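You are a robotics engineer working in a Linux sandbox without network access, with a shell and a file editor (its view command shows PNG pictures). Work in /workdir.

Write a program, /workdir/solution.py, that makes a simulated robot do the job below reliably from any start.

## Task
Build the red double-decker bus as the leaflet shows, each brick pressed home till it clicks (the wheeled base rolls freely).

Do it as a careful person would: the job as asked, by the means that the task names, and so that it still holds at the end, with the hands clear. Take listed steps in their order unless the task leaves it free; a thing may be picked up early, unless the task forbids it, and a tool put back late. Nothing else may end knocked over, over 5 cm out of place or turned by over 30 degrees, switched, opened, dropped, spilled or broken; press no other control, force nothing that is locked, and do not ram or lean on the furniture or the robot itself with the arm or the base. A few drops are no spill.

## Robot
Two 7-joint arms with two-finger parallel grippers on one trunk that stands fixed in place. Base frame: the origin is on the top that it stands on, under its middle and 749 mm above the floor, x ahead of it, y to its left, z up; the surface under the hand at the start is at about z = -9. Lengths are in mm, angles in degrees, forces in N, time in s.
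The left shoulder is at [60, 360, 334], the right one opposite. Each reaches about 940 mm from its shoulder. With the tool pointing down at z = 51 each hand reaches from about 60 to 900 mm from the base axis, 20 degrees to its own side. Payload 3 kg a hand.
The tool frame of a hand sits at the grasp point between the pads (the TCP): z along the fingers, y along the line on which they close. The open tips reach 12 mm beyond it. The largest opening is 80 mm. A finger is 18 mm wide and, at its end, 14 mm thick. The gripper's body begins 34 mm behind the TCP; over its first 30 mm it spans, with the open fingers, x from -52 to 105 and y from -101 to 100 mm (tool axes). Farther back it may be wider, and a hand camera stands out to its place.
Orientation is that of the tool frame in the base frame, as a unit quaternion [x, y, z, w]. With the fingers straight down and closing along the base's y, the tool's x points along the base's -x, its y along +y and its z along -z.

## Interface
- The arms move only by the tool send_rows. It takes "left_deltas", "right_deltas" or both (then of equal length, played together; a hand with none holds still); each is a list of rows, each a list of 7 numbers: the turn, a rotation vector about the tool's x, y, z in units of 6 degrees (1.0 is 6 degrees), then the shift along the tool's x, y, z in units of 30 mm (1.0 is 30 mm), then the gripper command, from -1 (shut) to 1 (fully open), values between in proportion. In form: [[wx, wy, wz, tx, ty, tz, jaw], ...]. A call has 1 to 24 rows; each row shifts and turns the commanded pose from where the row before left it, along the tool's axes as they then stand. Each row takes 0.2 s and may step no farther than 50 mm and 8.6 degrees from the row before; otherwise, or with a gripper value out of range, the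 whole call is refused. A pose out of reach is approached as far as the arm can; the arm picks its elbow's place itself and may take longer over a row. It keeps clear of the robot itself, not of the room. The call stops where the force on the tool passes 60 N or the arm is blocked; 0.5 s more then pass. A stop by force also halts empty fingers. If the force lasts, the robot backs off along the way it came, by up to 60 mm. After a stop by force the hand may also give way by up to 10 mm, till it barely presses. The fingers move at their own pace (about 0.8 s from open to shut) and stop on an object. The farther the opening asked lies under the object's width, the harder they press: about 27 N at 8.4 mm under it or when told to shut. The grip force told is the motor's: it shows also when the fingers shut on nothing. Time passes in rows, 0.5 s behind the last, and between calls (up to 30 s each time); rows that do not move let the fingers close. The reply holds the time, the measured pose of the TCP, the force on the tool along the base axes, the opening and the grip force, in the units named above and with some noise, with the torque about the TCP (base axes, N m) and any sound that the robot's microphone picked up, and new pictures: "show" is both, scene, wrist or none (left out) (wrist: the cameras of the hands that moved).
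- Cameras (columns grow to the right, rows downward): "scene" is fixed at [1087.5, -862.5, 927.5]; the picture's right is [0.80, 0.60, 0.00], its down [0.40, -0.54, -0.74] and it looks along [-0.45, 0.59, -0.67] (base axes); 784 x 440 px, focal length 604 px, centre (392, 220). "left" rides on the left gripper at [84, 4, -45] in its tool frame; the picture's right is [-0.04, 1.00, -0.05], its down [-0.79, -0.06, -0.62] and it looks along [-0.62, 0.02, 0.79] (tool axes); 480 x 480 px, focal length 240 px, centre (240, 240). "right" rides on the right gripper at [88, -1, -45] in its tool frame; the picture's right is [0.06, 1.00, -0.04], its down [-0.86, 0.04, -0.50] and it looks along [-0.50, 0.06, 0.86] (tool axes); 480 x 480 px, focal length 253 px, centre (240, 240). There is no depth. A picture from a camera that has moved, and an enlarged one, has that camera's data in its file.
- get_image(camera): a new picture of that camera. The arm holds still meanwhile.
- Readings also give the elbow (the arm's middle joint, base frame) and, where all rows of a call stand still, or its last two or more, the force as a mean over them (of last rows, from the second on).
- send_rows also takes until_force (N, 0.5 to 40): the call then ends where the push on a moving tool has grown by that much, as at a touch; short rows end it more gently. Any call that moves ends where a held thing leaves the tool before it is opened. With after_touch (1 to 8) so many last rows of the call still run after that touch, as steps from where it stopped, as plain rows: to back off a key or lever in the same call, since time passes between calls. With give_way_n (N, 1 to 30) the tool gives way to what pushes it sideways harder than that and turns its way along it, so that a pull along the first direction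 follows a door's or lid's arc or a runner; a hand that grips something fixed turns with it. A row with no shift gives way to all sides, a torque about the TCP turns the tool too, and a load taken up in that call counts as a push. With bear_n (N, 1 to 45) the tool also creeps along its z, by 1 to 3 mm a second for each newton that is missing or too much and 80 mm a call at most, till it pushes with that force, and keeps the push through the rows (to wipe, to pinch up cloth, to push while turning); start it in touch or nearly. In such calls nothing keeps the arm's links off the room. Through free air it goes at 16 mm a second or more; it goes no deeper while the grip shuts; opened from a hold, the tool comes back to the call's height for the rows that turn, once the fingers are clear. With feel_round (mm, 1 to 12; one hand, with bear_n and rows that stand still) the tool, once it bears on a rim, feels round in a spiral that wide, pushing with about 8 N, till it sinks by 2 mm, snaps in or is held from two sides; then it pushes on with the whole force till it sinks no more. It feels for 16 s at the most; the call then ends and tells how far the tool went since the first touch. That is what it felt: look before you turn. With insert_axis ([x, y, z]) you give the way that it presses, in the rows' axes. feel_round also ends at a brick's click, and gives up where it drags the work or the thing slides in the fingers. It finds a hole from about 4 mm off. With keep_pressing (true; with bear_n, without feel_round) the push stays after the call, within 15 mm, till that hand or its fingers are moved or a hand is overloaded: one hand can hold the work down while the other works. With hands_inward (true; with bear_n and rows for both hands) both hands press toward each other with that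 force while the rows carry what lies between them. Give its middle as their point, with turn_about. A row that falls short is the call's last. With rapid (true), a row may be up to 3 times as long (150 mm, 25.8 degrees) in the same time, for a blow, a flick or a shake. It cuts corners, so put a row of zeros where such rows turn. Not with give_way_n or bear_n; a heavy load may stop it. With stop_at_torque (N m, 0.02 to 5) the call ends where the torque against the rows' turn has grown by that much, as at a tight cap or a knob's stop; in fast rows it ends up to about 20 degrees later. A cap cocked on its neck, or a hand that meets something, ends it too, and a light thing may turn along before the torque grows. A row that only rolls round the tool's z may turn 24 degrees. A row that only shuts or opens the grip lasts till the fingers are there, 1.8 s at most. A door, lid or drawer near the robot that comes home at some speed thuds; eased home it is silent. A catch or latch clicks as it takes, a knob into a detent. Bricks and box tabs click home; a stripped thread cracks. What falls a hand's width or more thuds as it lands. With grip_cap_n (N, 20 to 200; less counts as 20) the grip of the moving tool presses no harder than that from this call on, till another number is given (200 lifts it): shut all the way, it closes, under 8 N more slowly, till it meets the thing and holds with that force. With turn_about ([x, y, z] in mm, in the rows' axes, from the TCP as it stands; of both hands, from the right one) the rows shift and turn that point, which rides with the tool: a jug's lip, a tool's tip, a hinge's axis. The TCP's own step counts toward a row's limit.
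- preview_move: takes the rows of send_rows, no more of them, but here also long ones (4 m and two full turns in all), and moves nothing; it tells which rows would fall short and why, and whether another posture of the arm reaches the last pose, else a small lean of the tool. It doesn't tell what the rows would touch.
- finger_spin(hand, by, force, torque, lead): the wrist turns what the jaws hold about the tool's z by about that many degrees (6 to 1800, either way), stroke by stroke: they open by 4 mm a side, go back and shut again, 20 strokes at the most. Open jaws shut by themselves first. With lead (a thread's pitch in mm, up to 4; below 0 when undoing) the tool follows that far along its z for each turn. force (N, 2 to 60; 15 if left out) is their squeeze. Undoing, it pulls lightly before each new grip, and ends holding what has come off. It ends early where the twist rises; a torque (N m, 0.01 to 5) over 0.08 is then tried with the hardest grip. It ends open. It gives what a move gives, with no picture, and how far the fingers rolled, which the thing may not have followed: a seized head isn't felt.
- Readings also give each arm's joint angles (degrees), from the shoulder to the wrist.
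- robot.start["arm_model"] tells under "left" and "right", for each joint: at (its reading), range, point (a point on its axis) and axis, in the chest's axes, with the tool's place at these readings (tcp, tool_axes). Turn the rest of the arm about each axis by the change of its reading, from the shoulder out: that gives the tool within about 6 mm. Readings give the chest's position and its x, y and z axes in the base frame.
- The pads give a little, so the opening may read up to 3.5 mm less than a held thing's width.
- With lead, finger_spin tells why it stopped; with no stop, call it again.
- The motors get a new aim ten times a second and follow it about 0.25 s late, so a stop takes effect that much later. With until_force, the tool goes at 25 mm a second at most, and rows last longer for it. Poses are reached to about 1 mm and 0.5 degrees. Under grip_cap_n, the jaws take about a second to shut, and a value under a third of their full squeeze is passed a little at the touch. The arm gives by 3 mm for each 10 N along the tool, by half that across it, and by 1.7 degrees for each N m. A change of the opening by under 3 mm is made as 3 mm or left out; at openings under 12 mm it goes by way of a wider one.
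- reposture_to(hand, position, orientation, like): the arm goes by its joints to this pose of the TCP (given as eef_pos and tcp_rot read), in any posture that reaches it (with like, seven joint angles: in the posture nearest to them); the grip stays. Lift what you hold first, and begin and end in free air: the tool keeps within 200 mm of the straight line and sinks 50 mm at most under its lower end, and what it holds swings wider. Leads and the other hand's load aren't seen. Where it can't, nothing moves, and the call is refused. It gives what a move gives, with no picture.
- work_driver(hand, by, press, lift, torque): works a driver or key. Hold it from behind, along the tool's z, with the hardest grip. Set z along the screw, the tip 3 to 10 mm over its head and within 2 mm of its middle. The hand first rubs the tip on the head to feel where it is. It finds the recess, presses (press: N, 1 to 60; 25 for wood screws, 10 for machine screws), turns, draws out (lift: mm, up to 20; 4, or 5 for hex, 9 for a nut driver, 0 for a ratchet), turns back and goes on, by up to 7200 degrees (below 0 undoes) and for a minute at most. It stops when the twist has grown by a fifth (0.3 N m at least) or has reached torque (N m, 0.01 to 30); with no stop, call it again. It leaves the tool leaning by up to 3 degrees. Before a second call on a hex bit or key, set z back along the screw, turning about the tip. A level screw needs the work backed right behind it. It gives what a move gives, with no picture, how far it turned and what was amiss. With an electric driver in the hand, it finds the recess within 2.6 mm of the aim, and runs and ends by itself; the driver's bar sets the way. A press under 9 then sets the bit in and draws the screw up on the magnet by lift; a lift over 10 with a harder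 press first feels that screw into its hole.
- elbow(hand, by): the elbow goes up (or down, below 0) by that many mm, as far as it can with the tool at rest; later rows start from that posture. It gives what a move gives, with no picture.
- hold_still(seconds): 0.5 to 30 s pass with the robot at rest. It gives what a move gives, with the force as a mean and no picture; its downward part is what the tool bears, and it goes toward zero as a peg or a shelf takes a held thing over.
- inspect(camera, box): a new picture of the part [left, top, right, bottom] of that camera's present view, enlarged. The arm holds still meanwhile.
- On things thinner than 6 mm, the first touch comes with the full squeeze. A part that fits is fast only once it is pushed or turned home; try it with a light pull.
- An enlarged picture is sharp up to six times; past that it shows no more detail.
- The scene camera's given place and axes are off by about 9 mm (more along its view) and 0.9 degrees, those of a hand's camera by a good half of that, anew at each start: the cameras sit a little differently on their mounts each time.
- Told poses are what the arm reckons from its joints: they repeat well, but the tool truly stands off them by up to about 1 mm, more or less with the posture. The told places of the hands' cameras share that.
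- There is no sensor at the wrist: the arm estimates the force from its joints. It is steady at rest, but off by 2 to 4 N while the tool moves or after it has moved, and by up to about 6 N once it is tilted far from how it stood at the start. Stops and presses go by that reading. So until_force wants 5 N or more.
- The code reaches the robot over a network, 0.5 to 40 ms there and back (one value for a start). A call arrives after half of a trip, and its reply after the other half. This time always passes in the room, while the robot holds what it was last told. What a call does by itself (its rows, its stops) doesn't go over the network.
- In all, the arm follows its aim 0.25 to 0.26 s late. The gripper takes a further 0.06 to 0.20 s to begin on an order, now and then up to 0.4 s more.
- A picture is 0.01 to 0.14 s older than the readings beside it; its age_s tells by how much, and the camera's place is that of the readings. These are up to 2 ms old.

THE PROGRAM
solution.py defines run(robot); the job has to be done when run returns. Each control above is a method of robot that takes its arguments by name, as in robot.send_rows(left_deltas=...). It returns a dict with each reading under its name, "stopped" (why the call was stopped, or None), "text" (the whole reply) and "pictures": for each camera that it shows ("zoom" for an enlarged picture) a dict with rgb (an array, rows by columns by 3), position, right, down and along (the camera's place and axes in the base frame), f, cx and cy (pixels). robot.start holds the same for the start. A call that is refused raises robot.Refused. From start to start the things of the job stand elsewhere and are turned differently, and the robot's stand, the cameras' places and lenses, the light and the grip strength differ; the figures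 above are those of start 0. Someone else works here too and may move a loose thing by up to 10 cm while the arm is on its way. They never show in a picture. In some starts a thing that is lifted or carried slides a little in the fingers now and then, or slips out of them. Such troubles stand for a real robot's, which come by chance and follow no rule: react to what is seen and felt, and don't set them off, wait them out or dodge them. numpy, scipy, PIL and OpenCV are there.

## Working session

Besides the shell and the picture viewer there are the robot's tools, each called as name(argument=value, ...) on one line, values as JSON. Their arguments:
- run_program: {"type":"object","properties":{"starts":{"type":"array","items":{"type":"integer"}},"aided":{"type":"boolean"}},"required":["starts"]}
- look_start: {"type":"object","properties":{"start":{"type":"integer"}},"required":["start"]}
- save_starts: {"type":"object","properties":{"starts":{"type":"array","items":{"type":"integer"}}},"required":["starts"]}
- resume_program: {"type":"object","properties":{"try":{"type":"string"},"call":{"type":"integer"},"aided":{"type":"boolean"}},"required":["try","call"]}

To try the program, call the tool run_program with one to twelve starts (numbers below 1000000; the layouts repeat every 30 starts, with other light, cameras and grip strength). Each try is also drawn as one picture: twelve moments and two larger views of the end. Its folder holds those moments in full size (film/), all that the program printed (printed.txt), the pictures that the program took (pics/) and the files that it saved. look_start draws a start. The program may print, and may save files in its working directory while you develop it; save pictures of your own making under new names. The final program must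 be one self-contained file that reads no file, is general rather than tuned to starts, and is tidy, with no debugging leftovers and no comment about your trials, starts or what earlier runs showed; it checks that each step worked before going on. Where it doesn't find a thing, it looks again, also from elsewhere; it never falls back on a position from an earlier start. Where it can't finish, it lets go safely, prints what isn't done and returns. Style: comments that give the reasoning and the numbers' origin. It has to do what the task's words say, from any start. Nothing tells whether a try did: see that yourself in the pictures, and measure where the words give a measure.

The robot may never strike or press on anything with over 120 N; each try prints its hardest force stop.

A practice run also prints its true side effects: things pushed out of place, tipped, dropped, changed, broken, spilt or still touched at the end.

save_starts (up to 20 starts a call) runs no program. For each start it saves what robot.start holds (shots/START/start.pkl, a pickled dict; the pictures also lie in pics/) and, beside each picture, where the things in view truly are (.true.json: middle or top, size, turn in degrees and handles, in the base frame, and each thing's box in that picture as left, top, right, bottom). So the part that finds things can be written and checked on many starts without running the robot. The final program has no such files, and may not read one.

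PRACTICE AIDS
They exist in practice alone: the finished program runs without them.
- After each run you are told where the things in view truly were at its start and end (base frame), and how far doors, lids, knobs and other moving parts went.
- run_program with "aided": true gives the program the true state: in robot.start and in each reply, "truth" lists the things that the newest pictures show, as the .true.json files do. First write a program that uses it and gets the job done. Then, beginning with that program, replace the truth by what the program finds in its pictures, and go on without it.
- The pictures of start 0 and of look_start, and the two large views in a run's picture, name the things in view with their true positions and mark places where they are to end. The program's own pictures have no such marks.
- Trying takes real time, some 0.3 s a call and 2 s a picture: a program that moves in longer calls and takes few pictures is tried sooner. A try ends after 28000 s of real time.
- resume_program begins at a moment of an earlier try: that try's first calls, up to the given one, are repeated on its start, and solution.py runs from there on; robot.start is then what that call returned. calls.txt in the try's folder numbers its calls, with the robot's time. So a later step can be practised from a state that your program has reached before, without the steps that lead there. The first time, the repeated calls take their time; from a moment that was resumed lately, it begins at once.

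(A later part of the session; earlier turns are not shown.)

```bash
cd /workdir/dev; cat src/c_find.py
```

```text
# ---------------------------------------------------------------- finding things
MAT_WEAVE = np.array([316.0, 676.0])
MAT_RIM, MAT_THICKNESS = 12.0, 9.0
BOARD_WIDTH, BOARD_HEIGHT, BOARD_LEAN = 420.0, 300.0, 30.0


def find_outline(views, weights, contrast, points, inward, centre, spread):
    """Finds a large, level-standing outline across which a mix of log colours (weights) drops.

    Searches x, y, heading and size. Comparing at several distances from the outline
    lets the search home in from far off. Returns its pose, size factor and mark (0 to 1)."""
    images = []
    for view in views:
        image = cv2.GaussianBlur(np.log(view.rgb + np.float32(10)) @ np.float32(weights), (0, 0), 0.8)
        image[[0, -1]] = image[:, [0, -1]] = np.nan
        for box in view.blockers:
            cv2.fillConvexPoly(image, cv2.convexHull(view.project(box.corners()).astype(np.int32)), np.nan)
        images.append(image)
    pairs = np.vstack([points + side * step * inward for side in (1, -1) for step in (1, 3, 7, 14, 28)])
    best = np.array([[centre[0], centre[1], 0.0, 1.0]])
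    for stage in range(11):
        count = 5000 if stage < 2 else 600
        tries = np.vstack([best, best[RANDOM.integers(len(best), size=count)]
                           + RANDOM.normal(size=(count, 4)) * spread * (1 if stage == 0 else 0.25 * 0.6 ** stage)])
        tries[:, 3] = np.clip(tries[:, 3], 0.9, 1.1)
        flat = (tries[:, :1] + 1j * tries[:, 1:2]
                + tries[:, 3:] * np.exp(1j * np.radians(tries[:, 2:3])) * (pairs[:, 0] + 1j * pairs[:, 1]))
        world = np.dstack([flat.real, flat.imag, np.broadcast_to(pairs[:, 2] + centre[2], flat.shape)])
        marks, counted = 0, 0
        for view, image in zip(views, images):
            inner, outer = np.hsplit(sample(image, np.clip(view.project(world), 0, view.size - 1)), 2)
            marks = marks + np.nansum(np.tanh((inner - outer) / contrast), axis=1)
            counted = counted + np.isfinite(inner - outer).sum(axis=1)
        order = np.argsort(-marks)[:max(5, 30 - 5 * stage)]
        best = tries[order]
    x, y, yaw, size = best[0]
    return frame([x, y, centre[2]], turn(0, 0, yaw)), size, marks[order[0]] / max(1, counted[order[0]])


def find_mat(views, level):
    """The mat as a box whose pose lies on its top; its weave is darker than its rim and the table."""
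    run = np.linspace(-0.92, 0.92, 18)
    sides = [(np.insert([along], axis, sign), np.insert([0.0], axis, -sign))
             for axis in (0, 1) for sign in (-1, 1) for along in run]
    points, inward = (np.c_[np.array(column), np.zeros(len(sides))] for column in zip(*sides))
    pose, size, mark = find_outline(views, [-0.5, -0.5, 0], 0.3, points * np.r_[MAT_WEAVE / 2, 0], inward,
                                    [540, -50, level], [50, 170, 11, 0.04])
    half = MAT_WEAVE / 2 * size + MAT_RIM
    return Box(pose, np.r_[-half, -MAT_THICKNESS], np.r_[half, 0]), mark


def find_board(views, mat):
    """The leaflet's board as a box; it stands behind the mat, and is bluer than the wooden table."""
    lean = turn(0, -BOARD_LEAN, 0)
    foot = [([0, y, 0], [0, 0, 1]) for y in np.linspace(-0.47, 0.47, 24) * BOARD_WIDTH]
    flanks = [([0, sign * BOARD_WIDTH / 2, z], [0, -sign, 0]) for sign in (-1, 1) for z in range(10, 110, 12)]
    points, inward = (np.array(column) @ lean.T for column in zip(*foot, *flanks))
    behind = place(mat.pose, [mat.low[0] - 55, 0, -MAT_THICKNESS])
    pose, size, mark = find_outline(views, [-0.5, -0.5, 1.3], 0.15, points, inward, behind, [30, 90, 11, 0.04])
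    half = BOARD_WIDTH / 2 * size
    return Box(pose @ frame(axes=lean), np.array([-40, -half, -10]), np.array([0, half, BOARD_HEIGHT * size])), mark


# Parts that can be told apart by their form alone.
FORMS = (RED2, RED4, WHITE3, WHITE4, RED5)
SURVEY_MARGIN = 140.0


def candidates(view, mat, forms):
    """Rough places of parts that lie studs up: rows of mark, index in forms, x, y and heading.

    The picture is redrawn as a plan, in which each stud is a ring. A part is a grid of
    rings within a rectangle; that pattern is slid over the plan at every fifth degree."""
    level, fine, coarse = mat.pose[2, 3], 2 / 3, 2.0
    plane = level + max(BRICK, min(form.height for form in forms))
    low = mat.corners().min(axis=0)[:2] - SURVEY_MARGIN
    high = mat.corners().max(axis=0)[:2] + SURVEY_MARGIN
    count = np.ceil((high - low) / coarse).astype(int)
    x, y = np.meshgrid(*(low[k] + (np.arange(3 * count[k]) - 1) * fine for k in (0, 1)))
    plan = sample(view.rgb, view.project(np.dstack([x, y, np.full_like(x, plane)])))
    x, y = np.meshgrid(*[np.arange(-8, 9) * fine] * 2)
    band = (np.hypot(x, y) > HOLE_RADIUS - 1) & (np.hypot(x, y) < STUD_RADIUS + 0.5)
    ring = doubled(unit(np.dstack([x, y]))) * band[..., None] / band.sum()
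    field = edge_field(plan, 0.9)
    rings = sum(cv2.filter2D(field[..., k], -1, ring[..., k]) for k in (0, 1))
    rings = cv2.dilate(rings, cv2.getStructuringElement(cv2.MORPH_ELLIPSE, (5, 5)))[1::3, 1::3].copy()
    lines = cv2.resize(edge_field(plan, 1.8), tuple(count), interpolation=cv2.INTER_AREA)

    rows = []
    for yaw in range(0, 180, 5):
        axes = turn(0, 0, yaw)[:2, :2]
        corners = np.array(list(product(*zip(low, high)))) @ axes
        origin, size = axes @ corners.min(axis=0), tuple((np.ptp(corners, axis=0) / coarse).astype(int))

        def turned(image, height):
            # A plan at another height is the same plan, scaled about the spot below the camera.
            gain = (view.eye[2] - plane) / (view.eye[2] - level - height)
            shift = (view.eye[:2] + gain * (origin - view.eye[:2]) - low) / coarse
            return cv2.warpAffine(image, np.c_[gain * axes, shift], size,
                                  flags=cv2.INTER_LINEAR | cv2.WARP_INVERSE_MAP)

        crosswise = lines @ np.float32(doubled(axes[:, 0]))
        maps = {height: (turned(rings, height + STUD_HEIGHT), turned(crosswise, height))
                for height in {form.height for form in forms}}
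        for index, kind in enumerate(forms):
            studs, ends, spans = [], [], []
            for number in (kind.studs, 2):
                cells = np.arange(8 * number + 1)
                studs.append((cells % 8 == 4) / number)
                ends.append((cells % (8 * number) == 0) / 2)
                spans.append(np.ones(len(cells)) / len(cells))
            ring_map, line_map = maps[kind.height]
            marks = (cv2.sepFilter2D(ring_map, -1, *studs)
                     + 0.25 * cv2.sepFilter2D(line_map, -1, ends[0], spans[1])
                     - 0.35 * cv2.sepFilter2D(line_map, -1, spans[0], ends[1]))
            for row, column in np.argwhere((marks > 0.33) & (marks == cv2.dilate(marks, np.ones((5, 5))))):
                rows.append((marks[row, column], index, *(origin + axes @ [column, row] * coarse), yaw))
    return np.array(sorted(rows, reverse=True)).reshape(-1, 5)


@dataclass(eq=False)
class Thing:
    """A loose part, or the bus as far as it is built."""
    shape: tuple
    pose: np.ndarray

    @property
    def kind(self):
        return self.shape[0].kind

    @property
    def foot(self):
        return self.pose[:3, 3]

    def at(self, pose):
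        return Thing(self.shape, pose)

    def hull(self):
        half = np.array([self.kind.length, TRACK if self.kind == BASE else WIDTH]) / 2
        return Box(self.pose, np.r_[-half, 0], np.r_[half, crown_of(self.shape)[2, 3] + STUD_HEIGHT])

    def body(self):
        """The hull without the wheels."""
        return self.hull().grown([0, (WIDTH - TRACK) / 2 * (self.kind == BASE), 0])

    def boxes(self):
        """The room that it takes up. For the bus: its whole layers, the newest one, and the pairs of wheels."""
        if self.kind != BASE:
            return [self.hull()]
        (_, low, high), newest, floor = self.hull(), self.shape[-1], DECK - DECK_THICKNESS
        spans = (([low[0], -WIDTH / 2, floor], [high[0], WIDTH / 2, max(newest.z, DECK) + STUD_HEIGHT]),
                 ([low[0], -WIDTH / 2, floor], newest.body()[1] + STUD_HEIGHT * UP),
                 (low, [low[0] + WHEEL, high[1], WHEEL]), ([high[0] - WHEEL, *low[1:]], [*high[:2], WHEEL]))
        return [Box(self.pose, np.array(first), np.array(last)) for first, last in spans]

    def summit(self):
        """The point above its middle, at the height of its highest corner."""
        corners = self.hull().corners()
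        return np.r_[corners.mean(axis=0)[:2], corners[:, 2].max()]


class Match(NamedTuple):
    pose: np.ndarray
    covariance: np.ndarray
    mark: float       # how well the picture shows the shape there, from 0 to 1
    evidence: float   # grows with the length of the edges that are borne out

    @property
    def good(self):
        # A true match scores 0.6 to 0.95, a chance likeness under 0.5.
        return self.mark > 0.52


def match(view, thing, spread, doubt, crowd=500):
    """Finds the thing near its supposed pose: searched within spread, then fitted within doubt."""
    shape, missed = thing.shape, Match(thing.pose, np.eye(6), 0.0, 0.0)
    view = view.cropped(thing.hull().corners(), 8 + 3 * max(spread[:3]))
    if view is None:
        return missed
    pose, covariance = refine([view], shape, search([view], shape, thing.pose, spread, crowd), thing.pose, doubt)
    edges, marks = agreement(view, shape, pose)
    if len(marks) < 120:
        return missed
    # Where the picture is burnt out, a missing edge says little.
    brightest = sample(view.rgb, drawn(view, edges, pose)[0][None])[0].min(axis=1)
    weights = np.where((brightest > 243) & (marks < 0.3) & (edges.sort != BODY_EDGE), 0.1, 1.0)
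    return Match(pose, covariance, np.average(marks, weights=weights), (marks - 0.35) @ weights)


def best_of(matches):
    return max(matches, key=lambda found: found.evidence)


def locate(view, thing, spread, doubt, crowd=2000):
    """Like match, for a wide search. Studs look alike, so places one stud further on are tried too."""
    best = match(view, thing, spread, doubt, crowd)
    for _ in range(BASE.studs):
        nearby = np.minimum(spread, [1, 1, 1, 2, 2, 1])
        other = best_of(match(view, thing.at(best.pose @ frame(PITCH * step)), nearby, doubt, 100)
                        for step in np.vstack([np.eye(3)[:2], -np.eye(3)[:2]]))
        if other.evidence <= best.evidence:
            break
        best = other
    return best


def bus_guesses(view, mat, shape):
    """Poses of the begun bus that fit the longest level stretch of its top, likeliest first."""
    newest = shape[-1]
    covered = round(newest.x / PITCH + (newest.kind.studs + BASE.studs) / 2)
    studs, height, end = max((covered, newest.top, -1), (BASE.studs - covered, newest.z, 1))
    middle = end * (BASE.studs - studs) / 2 * PITCH
    return [frame([x, y, mat.pose[2, 3]], turn(0, 0, yaw + about)) @ frame([-middle, 0, 0])
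            for _, _, x, y, yaw in candidates(view, mat, [Kind("", studs, height)])[:20] for about in (0, 180)]


def tint(views, points):
    """Redness and yellowness (log colour ratios) of the points, over the views that show them."""
    tints = []
    for view in views:
        pixels = view.project(points)
        shown = view.shows(pixels)
        for box in view.blockers:
            shown &= ~box.hides(points, view.eye)
        tints.append(-np.diff(np.log(sample(view.rgb, pixels[None])[0][shown] + 10.0), axis=1))
    return np.median(np.vstack(tints + [np.zeros((1, 2))]), axis=0)


def coloured(form, redness, yellowness):
    """The kind with this form and tint, if there is one.

    The tint is taken against the brown mat's, which cancels a colour cast. Redness is then
    above 0.4 for red parts, about -0.15 for black and white ones and below -0.37 for blue ones."""
    if yellowness > 0.28:
        kinds = [YELLOW2]
    elif redness > 0.12:
        kinds = [RED2, RED4, RED5]
    elif redness > -0.29:
        kinds = [BLACK2, WHITE3, WHITE4, BASE]
    else:
        kinds = [BLUE4]
    return next((kind for kind in kinds if (kind.studs, kind.height) == (form.studs, form.height)), None)


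def recognise(sharp, wide, mat, forms):
    """The parts that lie studs up, clearest first, from enlarged (sharp) and plain (wide) views."""
    rows = []
    for number, view in enumerate(sharp):
        rough = candidates(view, mat, forms)
        for box in view.blockers:
            rough = rough[~box.hides(np.c_[rough[:, 2:4], np.full(len(rough), mat.pose[2, 3] + 12)], view.eye)]
        rows.append(np.c_[rough, np.full(len(rough), number)])
    rows = np.vstack(rows)
    rows = rows[np.argsort(-rows[:, 0])]
    mat_tint = tint(wide, mat.grown([-20, -20, 0]).grid(25))
    things, misses = [], 0
    while len(rows) and misses < 12:
        # Of all forms that may cover the best spot left, the one with the most evidence wins.
        offset = ((rows[0, 2:4] - rows[:, 2:4]) @ [1, 1j]) * np.exp(-1j * np.radians(rows[:, 4]))
        lengths = np.array([form.length for form in forms])[rows[:, 1].astype(int)]
        rivals = rows[(abs(offset.real) < lengths / 2) & (abs(offset.imag) < 14)]
        results = []
        for _, index, x, y, yaw, number in rivals[np.unique(rivals[:, 1], return_index=True)[1]]:
            thing = Thing((Block(forms[int(index)]),), frame([x, y, mat.pose[2, 3]], turn(0, 0, yaw)))
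            # A part may hang over the mat's edge or lie beside it.
            sunk = MAT_THICKNESS / 2 * (inset(mat, thing.foot) < 15)
            thing.pose[2, 3] -= sunk
            doubt = [9, 9, 1 + sunk, 20, 20, 9]
            fits = [match(sharp[int(number)], thing, [1.5 + sunk / 3, 1.5 + sunk / 3, 0, 9, 9, 3], doubt, 300)]
            thing.pose = fits[0].pose
            fits += [match(view, thing, [1.5 + sunk / 3, 1.5 + sunk / 3, 0, 3, 3, 1], doubt, 100)
                     for view in sharp if view is not sharp[int(number)]]
            thing.pose = best_of(fits).pose
            colour = tint(wide, thing.body().grown([-5, -5, -4]).grid(4)) - mat_tint
            kind = coloured(thing.kind, *colour)
            apart = clearance(frame()[None], [thing.body()], [other.body() for other in things] + sharp[0].blockers)[0]
            if kind and best_of(fits).good and apart > -4 and tilt_of(thing.pose) < 35:
                results.append((sum(max(0, fit.evidence) for fit in fits), Thing((Block(kind),), thing.pose)))
                results[-1][1].info = (colour.round(2), [round(float(f.mark), 2) for f in fits])  #DEV
        if not results:
            misses += 1
            rows = rows[abs(offset) > 12]
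            continue
        things.append(max(results, key=lambda result: result[0])[1])
        things[-1].info += (sorted(int(r[0]) for r in results)[-2:],)  #DEV
        spots = np.c_[rows[:, 2:4], np.full(len(rows), mat.pose[2, 3])]
        rows = rows[(inset(things[-1].body(), spots) < -10) & (abs(offset) > 6)]
    return things


def likeness(wide, mat, kind):
    """For each pixel of a plain view: how much its colour is that of the kind, from 0 to 1."""
    logs = np.log(cv2.GaussianBlur(wide.rgb, (0, 0), 1) + np.float32(10))
    pixels = wide.project(mat.grown([-20, -20, 0]).grid(25))
    logs -= np.median(sample(logs, pixels[wide.shows(pixels)][None])[0], axis=0)
    red, green, blue = logs.transpose(2, 0, 1)
    # Each limit lies between the colour's own value and those of the mat, its shadows and the table.
    margins = {"red": [red - green - 0.25], "blue": [green - red - 0.25], "yellow": [green - blue - 0.2, red - green + 0.05],
               "white": [blue - red - 0.15, green - 0.3], "black": [blue - red - 0.1, -0.05 - red]}[kind.colour]
    return np.clip(np.min(margins, axis=0) / 0.15, 0, 1)


def suspect_spots(wides, mat, known, kind):
    """Places on and around the mat where the kind's colour shows outside the known boxes, likeliest first."""
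    spots = Box(mat.pose, np.r_[mat.low[:2] - SURVEY_MARGIN, 14], np.r_[mat.high[:2] + SURVEY_MARGIN, 14]).grid(5)
    marks = np.zeros(len(spots))
    for wide in wides:
        image = likeness(wide, mat, kind)
        for box in known + wide.blockers:
            cv2.fillConvexPoly(image, cv2.convexHull(wide.project(box.grown(1).corners()).round().astype(np.int32)), 0)
        # A part is a patch some 20 pixels across; a wide area of its colour is something else.
        image = cv2.GaussianBlur(image, (0, 0), 7) - cv2.GaussianBlur(image, (0, 0), 28)
        marks = np.maximum(marks, sample(image, wide.project(spots).reshape(-1, 1, 2))[:, 0])
    marks *= np.exp(np.minimum(inset(mat, spots), 0) / SURVEY_MARGIN)
    found = []
    while marks.max() > 0.08 and len(found) < 3:
        found.append(spots[marks.argmax()])
        marks[np.linalg.norm(spots - found[-1], axis=1) < 45] = 0
    return found


def any_way_up(view, known, kind, spot, reach):
    """The best match of a part within reach mm of the spot, however it lies, ignoring the known things' edges.

    Its edges are drawn in many random attitudes, each about one of its faces down, and slid over the picture."""
    thing, radius = Thing((Block(kind),), frame(spot)), int(kind.length / 2 + 20)
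    view = view.cropped(spot[None], reach + radius)
    scale = view and view.scale_at(spot)
    if view is None or min(view.size) < (2 * radius + 3) * scale:
        return Match(thing.pose, np.eye(6), 0.0, 0.0)
    field = view.field(0.7 * scale).copy()
    for other in known:
        for pixel in drawn(view, visible_edges(view, other.shape, other.pose), other.pose)[0]:
            cv2.circle(field, pixel.round().astype(int).tolist(), round(scale), 0, cv2.FILLED)
    field = cv2.GaussianBlur(cv2.resize(field, None, fx=1 / scale, fy=1 / scale, interpolation=cv2.INTER_AREA), (0, 0), 0.8)
    unblocked = View(np.zeros((2 * radius + 1,) * 2), view.camera, view.f / scale,
                     radius + 0.5 - (view.project(spot) + 0.5 - view.centre) / scale)
    faces, tries = [turn(*quarter) for quarter in ((0, 0, 0), (0, 0, 180), (90, 0, 0), (0, 90, 0), (180, 0, 0))], []
    for face, wobble, _ in product(faces, (0, 10, 25), range(120)):
        axes = turn(0, 0, RANDOM.uniform(0, 360)) @ turn(*RANDOM.normal(size=2) * wobble, 0) @ face
        pose = frame(spot, axes) @ frame(-(kind.height + STUD_HEIGHT) / 2 * UP)
        pixels, normals = drawn(unblocked, visible_edges(unblocked, thing.shape, pose), pose)
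        pattern = np.zeros((*unblocked.size, 2), np.float32)
        np.add.at(pattern, tuple(pixels.round().astype(int).T[::-1]), doubled(normals))
        _, mark, _, corner = cv2.minMaxLoc(cv2.matchTemplate(field, pattern, cv2.TM_CCORR))
        shift = np.add(corner, radius + 0.5) - (view.project(spot) + 0.5) / scale
        tries.append((mark / np.sqrt(len(pixels)), frame(view.camera[:3, :2] @ shift) @ pose))
    return best_of(match(view, thing.at(pose), [1.5] * 3 + [6] * 3, [30] * 6, 400)
                   for _, pose in sorted(tries, key=lambda each: -each[0])[:16])
```

```bash
cd /workdir/dev; cat src/d_hand.py src/e_table.py
```

```text
# ---------------------------------------------------------------- the hands
DOWN = np.diag([-1.0, 1.0, -1.0])
TIP = 12.5             # the fingertips reach this far beyond the TCP
FULL_OPENING = 80.0
# From shoulder to wrist the arm's model gives 205 mm when folded and 720 mm when stretched.
FOLDED, STRETCHED = 213.0, 708.0
WRIST_BACK, WRIST_ASIDE = 207.0, 88.0   # from the TCP to the wrist, by the same model
# The last joint turns 164 degrees either way; the rest is left for the elbow's swing.
ROLL_RANGE = 148.0
ZOOM = 4


class Setback(Exception):
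    """A step went wrong in a way that a fresh look and another try may mend."""


def view_of(picture):
    axes = Rotation.from_matrix(np.c_[picture["right"], picture["down"], picture["along"]]).as_matrix()
    return View(np.asarray(picture["rgb"]), frame(picture["position"], axes),
                picture["f"], (picture["cx"], picture["cy"]))


def pointing_down(position, yaw, lean=0.0):
    """A tool pose. At yaw 0 the camera is on the robot's side; lean turns its view further down."""
    return frame(position, turn(0, 0, yaw) @ turn(0, lean, 0) @ DOWN)


def raised(pose, height):
    return frame(height * UP) @ pose


def fingers(opening):
    """Both fingers in the tool's frame: the tips, and the shanks that slant outward above them."""
    sections = (([-9.5, opening / 2, -9], [9.5, opening / 2 + 14, TIP]),
                ([-10.5, opening / 2 + 2, -18], [10.5, opening / 2 + 20, -9]),
                ([-10.5, opening / 2 + 2, -34], [10.5, opening / 2 + 28, -18]))
    return [Box(frame(axes=turn(0, 0, yaw)), np.array(low), np.array(high))
            for low, high in sections for yaw in (0, 180)]


class Hand:
    """One arm with its gripper and camera."""

    def __init__(self, robot, side):
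        self.robot, self.side, self.reply = robot, side, robot.start
        self.shoulder = np.add(robot.start["chest position"], robot.start["arm_model"][side]["point"][0])
        self.outward = np.sign(self.shoulder[1])
        self.opening = FULL_OPENING   # as asked
        self.load = None              # the held thing, with its pose in the tool's frame
        self.lens = view_of(robot.start["pictures"][side])
        self.told_mount = inverse(self.pose) @ self.lens.camera
        self.mount = self.told_mount  # the camera in the tool's frame
        self.calibrated = False
        self.aim = self.pose          # where the motors are taken to aim; rows count from there
        self.bus_level = None         # the height at which this hand last saw the bus stand

    def reading(self, name):
        return np.array(self.reply[f"{self.side}_{name}"], float)

    @property
    def pose(self):
        return frame(self.reading("eef_pos"), Rotation.from_quat(self.reading("tcp_rot")).as_matrix())

    def heard_click(self):
        return "click" in str(self.reply.get("heard"))

    def body(self):
        """The hand behind the fingers, in the tool's frame: gripper, plug, camera and wrist."""
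        camera = self.mount[:3, 3]
        spans = (([-33, -102, -110], [33, 102, -34]), ([-53, -30, -110], [0, 30, -34]),
                 (camera + [-60, -28, -60], camera + [28, 28, 16]), ([-75, -75, -260], [75, 75, -105]))
        return [Box(frame(), np.array(low), np.array(high)) for low, high in spans]

    def roll(self, poses):
        """For each tool pose: about how far the last joint stands from the middle of its range."""
        bearing = heading((poses[:, :3, 3] - self.shoulder).T)
        return wrap(heading(poses[:, :3, 1].T) - 90 - bearing + 45 * self.outward)

    def wrists(self, poses):
        """For each tool pose: the frame of the wrist, with x away from the shoulder and z as the tool's."""
        along = poses[:, :3, 2]
        behind = poses[:, :3, 3] - WRIST_BACK * along
        across = unit(np.cross(along, behind - self.shoulder))
        wrists = poses.copy()
        wrists[:, :3, 0], wrists[:, :3, 1] = np.cross(across, along), across
        wrists[:, :3, 3] = behind - WRIST_ASIDE * wrists[:, :3, 0]
        return wrists

    def reaches(self, poses, spare=0.0):
        """For each tool pose: do the joints allow it, and the way straight up from it?"""
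        wrist = self.wrists(poses)[:, :3, 3] - self.shoulder
        # The wrist bends far enough to point the fingers back at the shoulder, but only some
        # 25 degrees away from it. Pointing them sideways uses up part of the last joint's range.
        away = unit(wrist * [1, 1, 0])
        forward, sideways = (away * poses[:, :3, 2]).sum(axis=1), abs(np.cross(away, poses[:, :3, 2])[:, 2])
        return ((np.linalg.norm(wrist[:, :2], axis=1) > FOLDED + spare) & (np.linalg.norm(wrist, axis=1) < STRETCHED - spare)
                & (forward < 0.45) & (sideways < 0.7) & (abs(self.roll(poses)) < ROLL_RANGE - 60 * sideways))

    def follow(self, poses, pace=45.0, rest=1, **options):
        """Moves through the poses at pace mm a row, then rests for some rows. Returns why it stopped, if it did."""
        rows = []
        for goal in poses:
            step = twist_between(self.aim, goal)
            count = int(max(np.linalg.norm(step[:3]) / pace, np.linalg.norm(step[3:]) / 8.4)) + 1
            rows += [np.r_[step[3:] / 6, step[:3] @ turn(*step[3:] * k / count) / 30] / count for k in range(count)]
            self.aim = goal
        rows = [[*map(float, row), float(2 * self.opening / FULL_OPENING - 1)] for row in rows + [np.zeros(6)] * rest]
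        try:
            for first in range(0, len(rows), 24):
                self.reply = self.robot.send_rows(**{f"{self.side}_deltas": rows[first:first + 24]}, **options)
                if self.reply.get('heard'): note('      heard', self.reply['heard'], self.reply['time'])  #DEV
                if self.load and self.reading("opening") < PLATE / 2:
                    kind, self.load = self.load.kind, None
                    note('      SLIP', self.reply['time'], self.reading('eef_pos'))  #DEV
                    raise Setback(f"the {kind} slipped out of the fingers")
                if self.reply["stopped"]:
                    note('      stopped', self.reply['time'], self.reply['stopped'][:110], self.reading('eef_pos'), self.reading('wrist_force'), self.reading('opening'))  #DEV
                    return self.reply["stopped"]
            return None
        finally:
            # A small miss is mostly chance, and only a share of it is mended by the next move.
            miss = twist_between(self.aim, self.pose)
            chance = not self.reply["stopped"] and np.linalg.norm(miss) < 2
            self.aim = twisted(self.aim, miss * (0.4 if chance else 1))

    def straighten(self):
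        """Swings the elbow back above the line from shoulder to wrist, while the tool stays put.

        Left to itself the elbow wanders sideways from move to move, towards the furniture.
        It comes back in steps of 25 degrees, on which the tool strays by less than 10 mm."""
        pose, joints = self.aim, self.reading("joint angles")
        upright = joints * [0, np.cos(np.radians(joints[2])), 0, 1, 0, 1, 0]
        upright[0] = -self.outward * heading(self.wrists(pose[None])[0, :3, 3] - self.shoulder)
        upright[6] = self.outward * self.roll(pose[None])[0] - 45
        steps = int((abs(joints[2]) + 12) // 25)
        for step in range(1, steps + 1):
            try:
                self.reply = self.robot.reposture_to(
                    hand=self.side, position=pose[:3, 3].tolist(),
                    orientation=Rotation.from_matrix(pose[:3, :3]).as_quat().tolist(),
                    like=(joints + (upright - joints) * step / steps).tolist())
            except self.robot.Refused:
                note('   straighten refused', traceback.format_exc()[-200:])  #DEV
                return
        if steps: note('   straighten', joints.round(), self.reading('joint angles').round(), twist_between(pose, self.pose))  #DEV

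    def set_opening(self, opening):
        self.opening = min(opening, FULL_OPENING)
        self.follow([], rest=2)

    def corrected(self, told):
        """A view of this hand's camera with the calibrated mount in place of the told one."""
        tool = told.camera @ inverse(self.told_mount)
        return View(told.rgb, tool @ self.mount, told.f, told.centre, told.blockers)

    def picture(self, box=None):
        """A new picture, or an enlarged part of it, with the camera's pose as told."""
        if box is None:
            view = view_of(self.robot.get_image(camera=self.side)["pictures"][self.side])
        else:
            view = view_of(self.robot.inspect(camera=self.side, box=[int(edge) for edge in box])["pictures"]["zoom"])
        tool = view.camera @ inverse(self.told_mount)
        view.blockers = [Box(tool @ box.pose, box.low, box.high).grown(1) for box in fingers(self.reading("opening"))]
        return view

    def pixels_of(self, points):
        """Where the points fall in a plain picture taken from here, drawn in to its border."""
        view = View(self.lens.rgb, self.pose @ self.mount, self.lens.f, self.lens.centre)
        return np.clip(view.project(points), 0, view.size - 1).astype(int)

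    def look(self, box):
        """A view that is enlarged as far as still shows the box; beyond six times nothing is gained."""
        pixels = self.pixels_of(box.corners())
        side = int(max(np.ptp(pixels, axis=0).max(), self.lens.size[0] / 6))
        corner = np.clip((pixels.min(axis=0) + pixels.max(axis=0) - side) // 2, 0, self.lens.size - side)
        return self.corrected(self.picture([*corner, *(corner + side)]))

    def panorama(self, box):
        """A plain picture, and a large one in which the box is covered with enlarged tiles; both as told."""
        wide = self.picture()
        large = cv2.resize(wide.rgb, None, fx=ZOOM, fy=ZOOM, interpolation=cv2.INTER_CUBIC)
        pixels, size = self.pixels_of(box.grid(20)), wide.size[0]
        side = size // ZOOM
        first = np.minimum(pixels.min(axis=0), size - (np.ptp(pixels, axis=0) // side + 1) * side)
        for corner in np.unique(first + (pixels - first) // side * side, axis=0):
            left, top = ZOOM * corner
            tile = self.picture([*corner, *(corner + side)])
            large[top:top + size, left:left + size] = cv2.resize(tile.rgb, (size, size))
        return wide, View(large, wide.camera, ZOOM * wide.f, ZOOM * wide.centre, wide.blockers)

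# ---------------------------------------------------------------- planning
LOOSE_HEIGHT = BRICK + STUD_HEIGHT
SOLE_GAP = 1.2         # between the fingertips and the ground when they grip a plate
FINGER_PLAY = 4.5      # between each open finger and the part


class Grip(NamedTuple):
    pose: np.ndarray   # of the tool
    yaw: float         # 0 or 180: across the thing's width; 90 or 270: by its ends
    span: float        # the thing's size between the fingers
    opening: float
    cost: float


def levelled(pose, level):
    return frame([*pose[:2, 3], level], turn(0, 0, heading(pose[:, 0])))


def resting(thing):
    """The thing as a box that stands on whichever face is lowest: the pose of that face, and its size."""
    pose, low, high = thing.body()
    quarters = ((0, 0, 0), (90, 0, 0), (-90, 0, 0), (0, 90, 0), (0, -90, 0), (180, 0, 0))
    axes = max((turn(*quarter) for quarter in quarters), key=lambda axes: pose[2, :3] @ axes[:, 2])
    size = abs((high - low) @ axes)
    return pose @ frame((low + high) / 2, axes) @ frame(-size[2] / 2 * UP), size


def release(hand, load):
    """How to let go of the load: its pose relative to the one in which it is to lie, and how bad that is.

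    The hand's bulk may keep it from laying a part flat. The part is then set on an edge and
    topples the rest of the way: onto its underside if that can be had, or else onto its side."""
    hinge, tilts = np.round(load.pose[1, :3]), np.arange(-130, 131, 2)
    extent = WIDTH if hinge[0] else load.kind.length
    axes = Rotation.from_rotvec(tilts[:, None] * hinge, degrees=True).as_matrix()
    bulk = [box.grown(6) for box in hand.body()] + fingers(WIDTH)
    sole = (load.at(frame()).hull().corners() @ axes[:, 2].T).min(axis=0)
    lowest = (place(inverse(load.pose), np.vstack([box.corners() for box in bulk])) @ axes[:, 2].T).min(axis=0)
    fall = np.maximum(0, sole - lowest)
    poised = np.degrees(np.arctan2(extent, load.kind.height + 2))
    costs = abs(tilts) + 1.5 * fall + 100 * np.digitize(abs(tilts) + 6, [poised, 180 - poised])
    best = costs.argmin()
    edge = np.sign(tilts[best]) * extent / 2 * np.cross(hinge, UP)
    return frame([*(edge - axes[best] @ edge)[:2], fall[best] - sole[best]], axes[best]), costs[best]


class Table:
    """What is known to be where, and the room that this leaves the hands."""

    def __init__(self, hands, mat):
        self.hands, self.mat = hands, mat
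        self.board = self.bus = self.carried = None
        self.parts = []

    @property
    def level(self):
        return self.mat.pose[2, 3]

    def ground(self, points):
        return self.level - MAT_THICKNESS * (inset(self.mat, points) < -1)

    def bed_of(self, thing):
        """The height of the mat or the table if the thing lies flat on it, else None."""
        for level in (self.level, self.level - MAT_THICKNESS):
            if tilt_of(thing.pose) < 4 and abs(thing.foot[2] - level) < MAT_THICKNESS / 2:
                return level
        return None

    def shift_heights(self, rise):
        """Heights as an arm reckons them differ by a millimetre or two between arms and places."""
        self.mat.pose[2, 3] += rise
        for thing in [self.bus, *self.parts]:
            thing.pose = raised(thing.pose, rise)

    def boxes(self, *left_out):
        return [box for thing in [self.bus, *self.parts] if thing not in (None, self.carried, *left_out) for box in thing.boxes()]

    def room_at_board(self, hand, poses):
        if self.board is None:
            return np.full(len(poses), np.inf)
        wrist = Box(frame(), np.array([-60, -90, -60]), np.array([60, 90, 45]))
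        return np.minimum(clearance(poses, hand.body() + fingers(hand.opening), [self.board]),
                          clearance(hand.wrists(poses), [wrist], [self.board]) + 15)

    def admits(self, hand, poses, opening, obstacles, spare=0.0):
        """For each tool pose: can the hand be there, with spare mm more than the least margins?"""
        free = hand.reaches(poses, spare)
        poses = poses[free]
        lowest = np.vstack([box.corners() for box in hand.body()]) @ poses[:, 2, :3].T + poses[:, 2, 3]
        free[free] = ((clearance(poses, fingers(opening), obstacles) > 1 + spare / 2)
                      & (clearance(poses, hand.body(), obstacles) > 4 + spare)
                      & (self.room_at_board(hand, poses) > 8 + spare) & (lowest.min(axis=0) > self.level + 4))
        return free

    def grips(self, thing, plain):
        """Ways to take the thing, best first. Plain ones are upright and across its width, as building needs."""
        if plain and self.bed_of(thing) is None:
            return []
        kind, (sole, size) = thing.kind, resting(thing)
        askew, tumbled = tilt_of(sole) > 4, sole[:3, 2] @ thing.pose[:3, 2] < 0.5
        tilt = unit(np.cross(UP, sole[:3, 2])) * tilt_of(sole)
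        top = size[2] - STUD_HEIGHT * (not tumbled)
        # The fingers reach down as far as leaves the gripper's body above the bus, and on a
        # loose part stay above its underside, so that they never bear on the layer below.
        # A tumbled part is taken by its top, which leaves the hand the most room to lean.
        tips = top - 9 if tumbled else {DECK: max(DECK - 10, top - 35), BRICK: 6.5, PLATE: SOLE_GAP}[kind.height]
        found = []
        for yaw, offset, lean, slant, play in product(
                (0, 180) if plain and kind.studs > 2 else (0, 90, 180, 270),
                (0, -6, 6) if plain else (0, -6, 6, -12, 12, -20, 20, -28, 28),
                (0,) if plain else (0, 15, -15, 25, -22, 38),
                (0,) if plain else (0, 0.5, -0.5, 1, -1), (FINGER_PLAY, 2.5)):
            span, extent = size[:2] if yaw % 180 else size[1::-1]
            pose = sole @ frame(axes=turn(0, 0, yaw)) @ pointing_down([offset, 0, tips], 0, lean)
            across = pose[:3, 1]
            if span + 2 * play > FULL_OPENING or abs(offset) > extent / 2 - 3 or abs(across @ thing.pose[:3, 2]) > 0.5:
                continue
            # The hand needn't be square to the thing, as the closing pads turn it by a few degrees.
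            swing = (slant - 1) / 2 * tilt if askew else 13 * slant * np.cross(across, UP)
            pose = frame(pose[:3, 3], turn(*swing) @ pose[:3, :3]) @ frame(-TIP * UP)
            soles = place(pose, [[x, side * (span / 2 + y), TIP] for x in (-9, 0, 9)
                                 for side in (-1, 1) for y in (0, play, 7 + play, 14 + play)])
            pose = raised(pose, max(0, (self.ground(soles) + SOLE_GAP - soles[:, 2]).max()))
            pads = place(inverse(sole) @ pose, [[[x, side * span / 2, TIP] for x in (-3, 3)] for side in (-1, 1)])
            purchase = min(5, top - pads[..., 2].min(axis=1).max())
            skew = np.degrees(np.arccos(min(1, across @ pose[:3, 1])))
            if purchase > 2 and skew < 15:
                cost = abs(offset) / 8 + abs(lean) / 8 + skew / 4 - purchase - play / 2
                if askew or tumbled:
                    cost += release(self.hands[0], thing.at(inverse(pose) @ thing.pose))[1] / 4
                found.append(Grip(pose, yaw, span, span + 2 * play, cost))
        return sorted(found, key=lambda grip: grip.cost)

    def takes(self, thing, plain, hands, obstacles=None, spare=0.0):
        """The (hand, grip) pairs for which there is room, best first."""
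        grips = self.grips(thing, plain)
        obstacles = [box for box in (self.boxes(thing) if obstacles is None else obstacles)
                     if inset(box, thing.foot) > -170]
        found = []
        for hand, opening in product(hands, {grip.opening for grip in grips}):
            alike = [grip for grip in grips if grip.opening == opening]
            poses = np.array([grip.pose for grip in alike])
            effort = abs(hand.roll(poses)) / 200 + np.linalg.norm(thing.foot - hand.shoulder) / 100
            found += [(grip.cost + extra, hand, grip) for grip, extra, free
                      in zip(alike, effort, self.admits(hand, poses, opening, obstacles, spare)) if free]
        return [entry[1:] for entry in sorted(found, key=lambda entry: entry[0])]

    def spots(self, step, yaws):
        """Level poses all over the mat."""
        top = Box(self.mat.pose, self.mat.low * [1, 1, 0], self.mat.high)
        turns = [turn(0, 0, heading(self.mat.pose[:, 0]) + yaw) for yaw in yaws]
        return np.array([frame(point, axes) for point in top.grid(step) for axes in turns])

    def margin_on_mat(self, shape, poses):
        corners = Thing(shape, frame()).hull().corners()
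        return inset(self.mat, corners @ poses[:, :3, :3].transpose(0, 2, 1) + poses[:, None, :3, 3]).min(axis=1)

    def suit_building(self, poses, spare):
        """For each pose of the bus: is it on the mat, clear of the leaflet and in easy reach of both hands?"""
        hands_room = Box(frame(), np.array([-185, -104, DECK + 45]), np.array([185, 104, 300]))
        fine = (self.margin_on_mat(BUS, poses) > 4 + spare) & (clearance(poses, [hands_room], [self.board]) > spare)
        for hand, end in product(self.hands, (-64, 64)):
            distance = np.linalg.norm((poses @ [end, 0, 0, 1])[:, :2] - hand.shoulder[:2], axis=1)
            fine &= (distance > 310 + spare) & (distance < 745 - spare)
        return fine

    def best_site(self, stuck):
        """Where the bus is to stand so that the fewest things must be moved, and none of the stuck ones."""
        poses = np.concatenate([[self.bus.pose], self.spots(18, range(0, 180, 15))])
        fine = self.suit_building(poses, 22)
        fine[0] = self.suit_building(poses[:1], 14)[0] and tilt_of(self.bus.pose) < 3
        poses = poses[fine]
        distance = np.linalg.norm(poses[:, :3, 3] - self.bus.foot, axis=1)
        cost = 1.2 * (distance > 0) + distance / 1000
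        finished = [box.grown([8, 0, 0]) for box in Thing(BUS, frame()).boxes()]
        for part in self.parts:
            hemmed = np.ones(len(poses), bool)
            for hand, grip in {grip.yaw: (hand, grip) for hand, grip
                               in self.takes(part, part not in stuck, self.hands, self.boxes(part, self.bus))[::-1]}.values():
                taken = [box._replace(pose=grip.pose @ box.pose) for box in hand.body() + fingers(grip.opening)]
                hemmed &= clearance(poses, finished, taken) < 9
            gap = clearance(poses, finished, part.boxes())
            cost += (hemmed & (gap < 110) | (gap < 8)) * (10 if part in stuck else 1)
        if not len(poses):
            raise Setback("there is no place on the mat where the bus can be built")
        return poses[cost.argmin()]

    def spot_for(self, hand, obstacles):
        """The nearest pose in which the held part can be put down and later be taken for building."""
        part, opening = hand.load.at(frame()), hand.reading("opening") + 2 * FINGER_PLAY
        poses = self.spots(15, range(0, 360, 15))
        distance = np.linalg.norm(poses[:, :2, 3] - hand.pose[:2, 3], axis=1)
        tools = poses @ release(hand, hand.load)[0] @ inverse(hand.load.pose)
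        cost = distance + abs(hand.roll(tools) - hand.roll(hand.pose[None])) / 3
        for spare in (14, 6):
            free = self.margin_on_mat(part.shape, poses) > spare
            free[free] = clearance(poses[free], part.boxes(), obstacles) > 12 + spare
            free[free] = self.admits(hand, tools[free], opening, self.boxes(), 3)
            plain = [poses[free] @ pointing_down((TIP + SOLE_GAP) * UP, yaw) for yaw in (0, 180)]
            free[free] = np.any([self.admits(taker, each, WIDTH + 2 * FINGER_PLAY, obstacles, spare)
                                 for taker, each in product(self.hands, plain)], axis=0)
            if free.any():
                return poses[free][cost[free].argmin()]
        raise Setback(f"there is no free place for the {part.kind}")

    def route(self, hand, goal):
        """Poses from where the hand is to the goal: straight but for the arm's own base, and as high as each spot needs."""
        ends = np.array([hand.pose, goal])
        (start, way), axes = (ends[0, :3, 3], ends[1, :3, 3] - ends[0, :3, 3]), ends[0, :3, :3]
        # The wrist turns the way round that keeps the last joint within its range.
        sweep = np.diff(hand.roll(ends) + heading((ends[:, :3, 3] - hand.shoulder).T))[0]
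        lean = turn_vector((turn(0, 0, sweep) @ axes).T @ goal[:3, :3])
        count = int(max(np.linalg.norm(way[:2]) / 30, np.linalg.norm([sweep, *lean]) / 8)) + 2
        poses = np.array([frame(start + share * way, turn(0, 0, share * sweep) @ axes @ turn(*share * lean))
                          for share in np.linspace(0, 1, count)])
        wrists = hand.wrists(poses)[:, :2, 3] - hand.shoulder[:2]
        poses[1:-1, :2, 3] += (unit(wrists) * np.maximum(0, FOLDED - np.linalg.norm(wrists, axis=1))[:, None])[1:-1]
        moving = hand.body() + fingers(max(hand.opening, hand.reading("opening")))
        if hand.load:
            moving += hand.load.boxes()
            poses[:, 2, 3] = ends[:, 2, 3].min()   # what is carried low can't fall far
        carpet = Box(frame(), np.array([0, -2000, -500]), np.array([2000, 2000, self.level + LOOSE_HEIGHT]))
        obstacles = [carpet] + [box for box in self.boxes() if box.corners()[:, 2].max() > carpet.high[2] + 2]
        tight = np.ones(count, bool)
        while tight.any():
            tight[tight] = np.minimum(clearance(poses[tight], moving, obstacles),
                                      self.room_at_board(hand, poses[tight]) - 10) < 8
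            poses[tight, 2, 3] += 6
        heights = np.pad(poses[:, 2, 3], 1, "edge")
        poses[:, 2, 3] = np.max([heights[:-2], heights[1:-1], heights[2:]], axis=0)
        return [*poses, goal]
```

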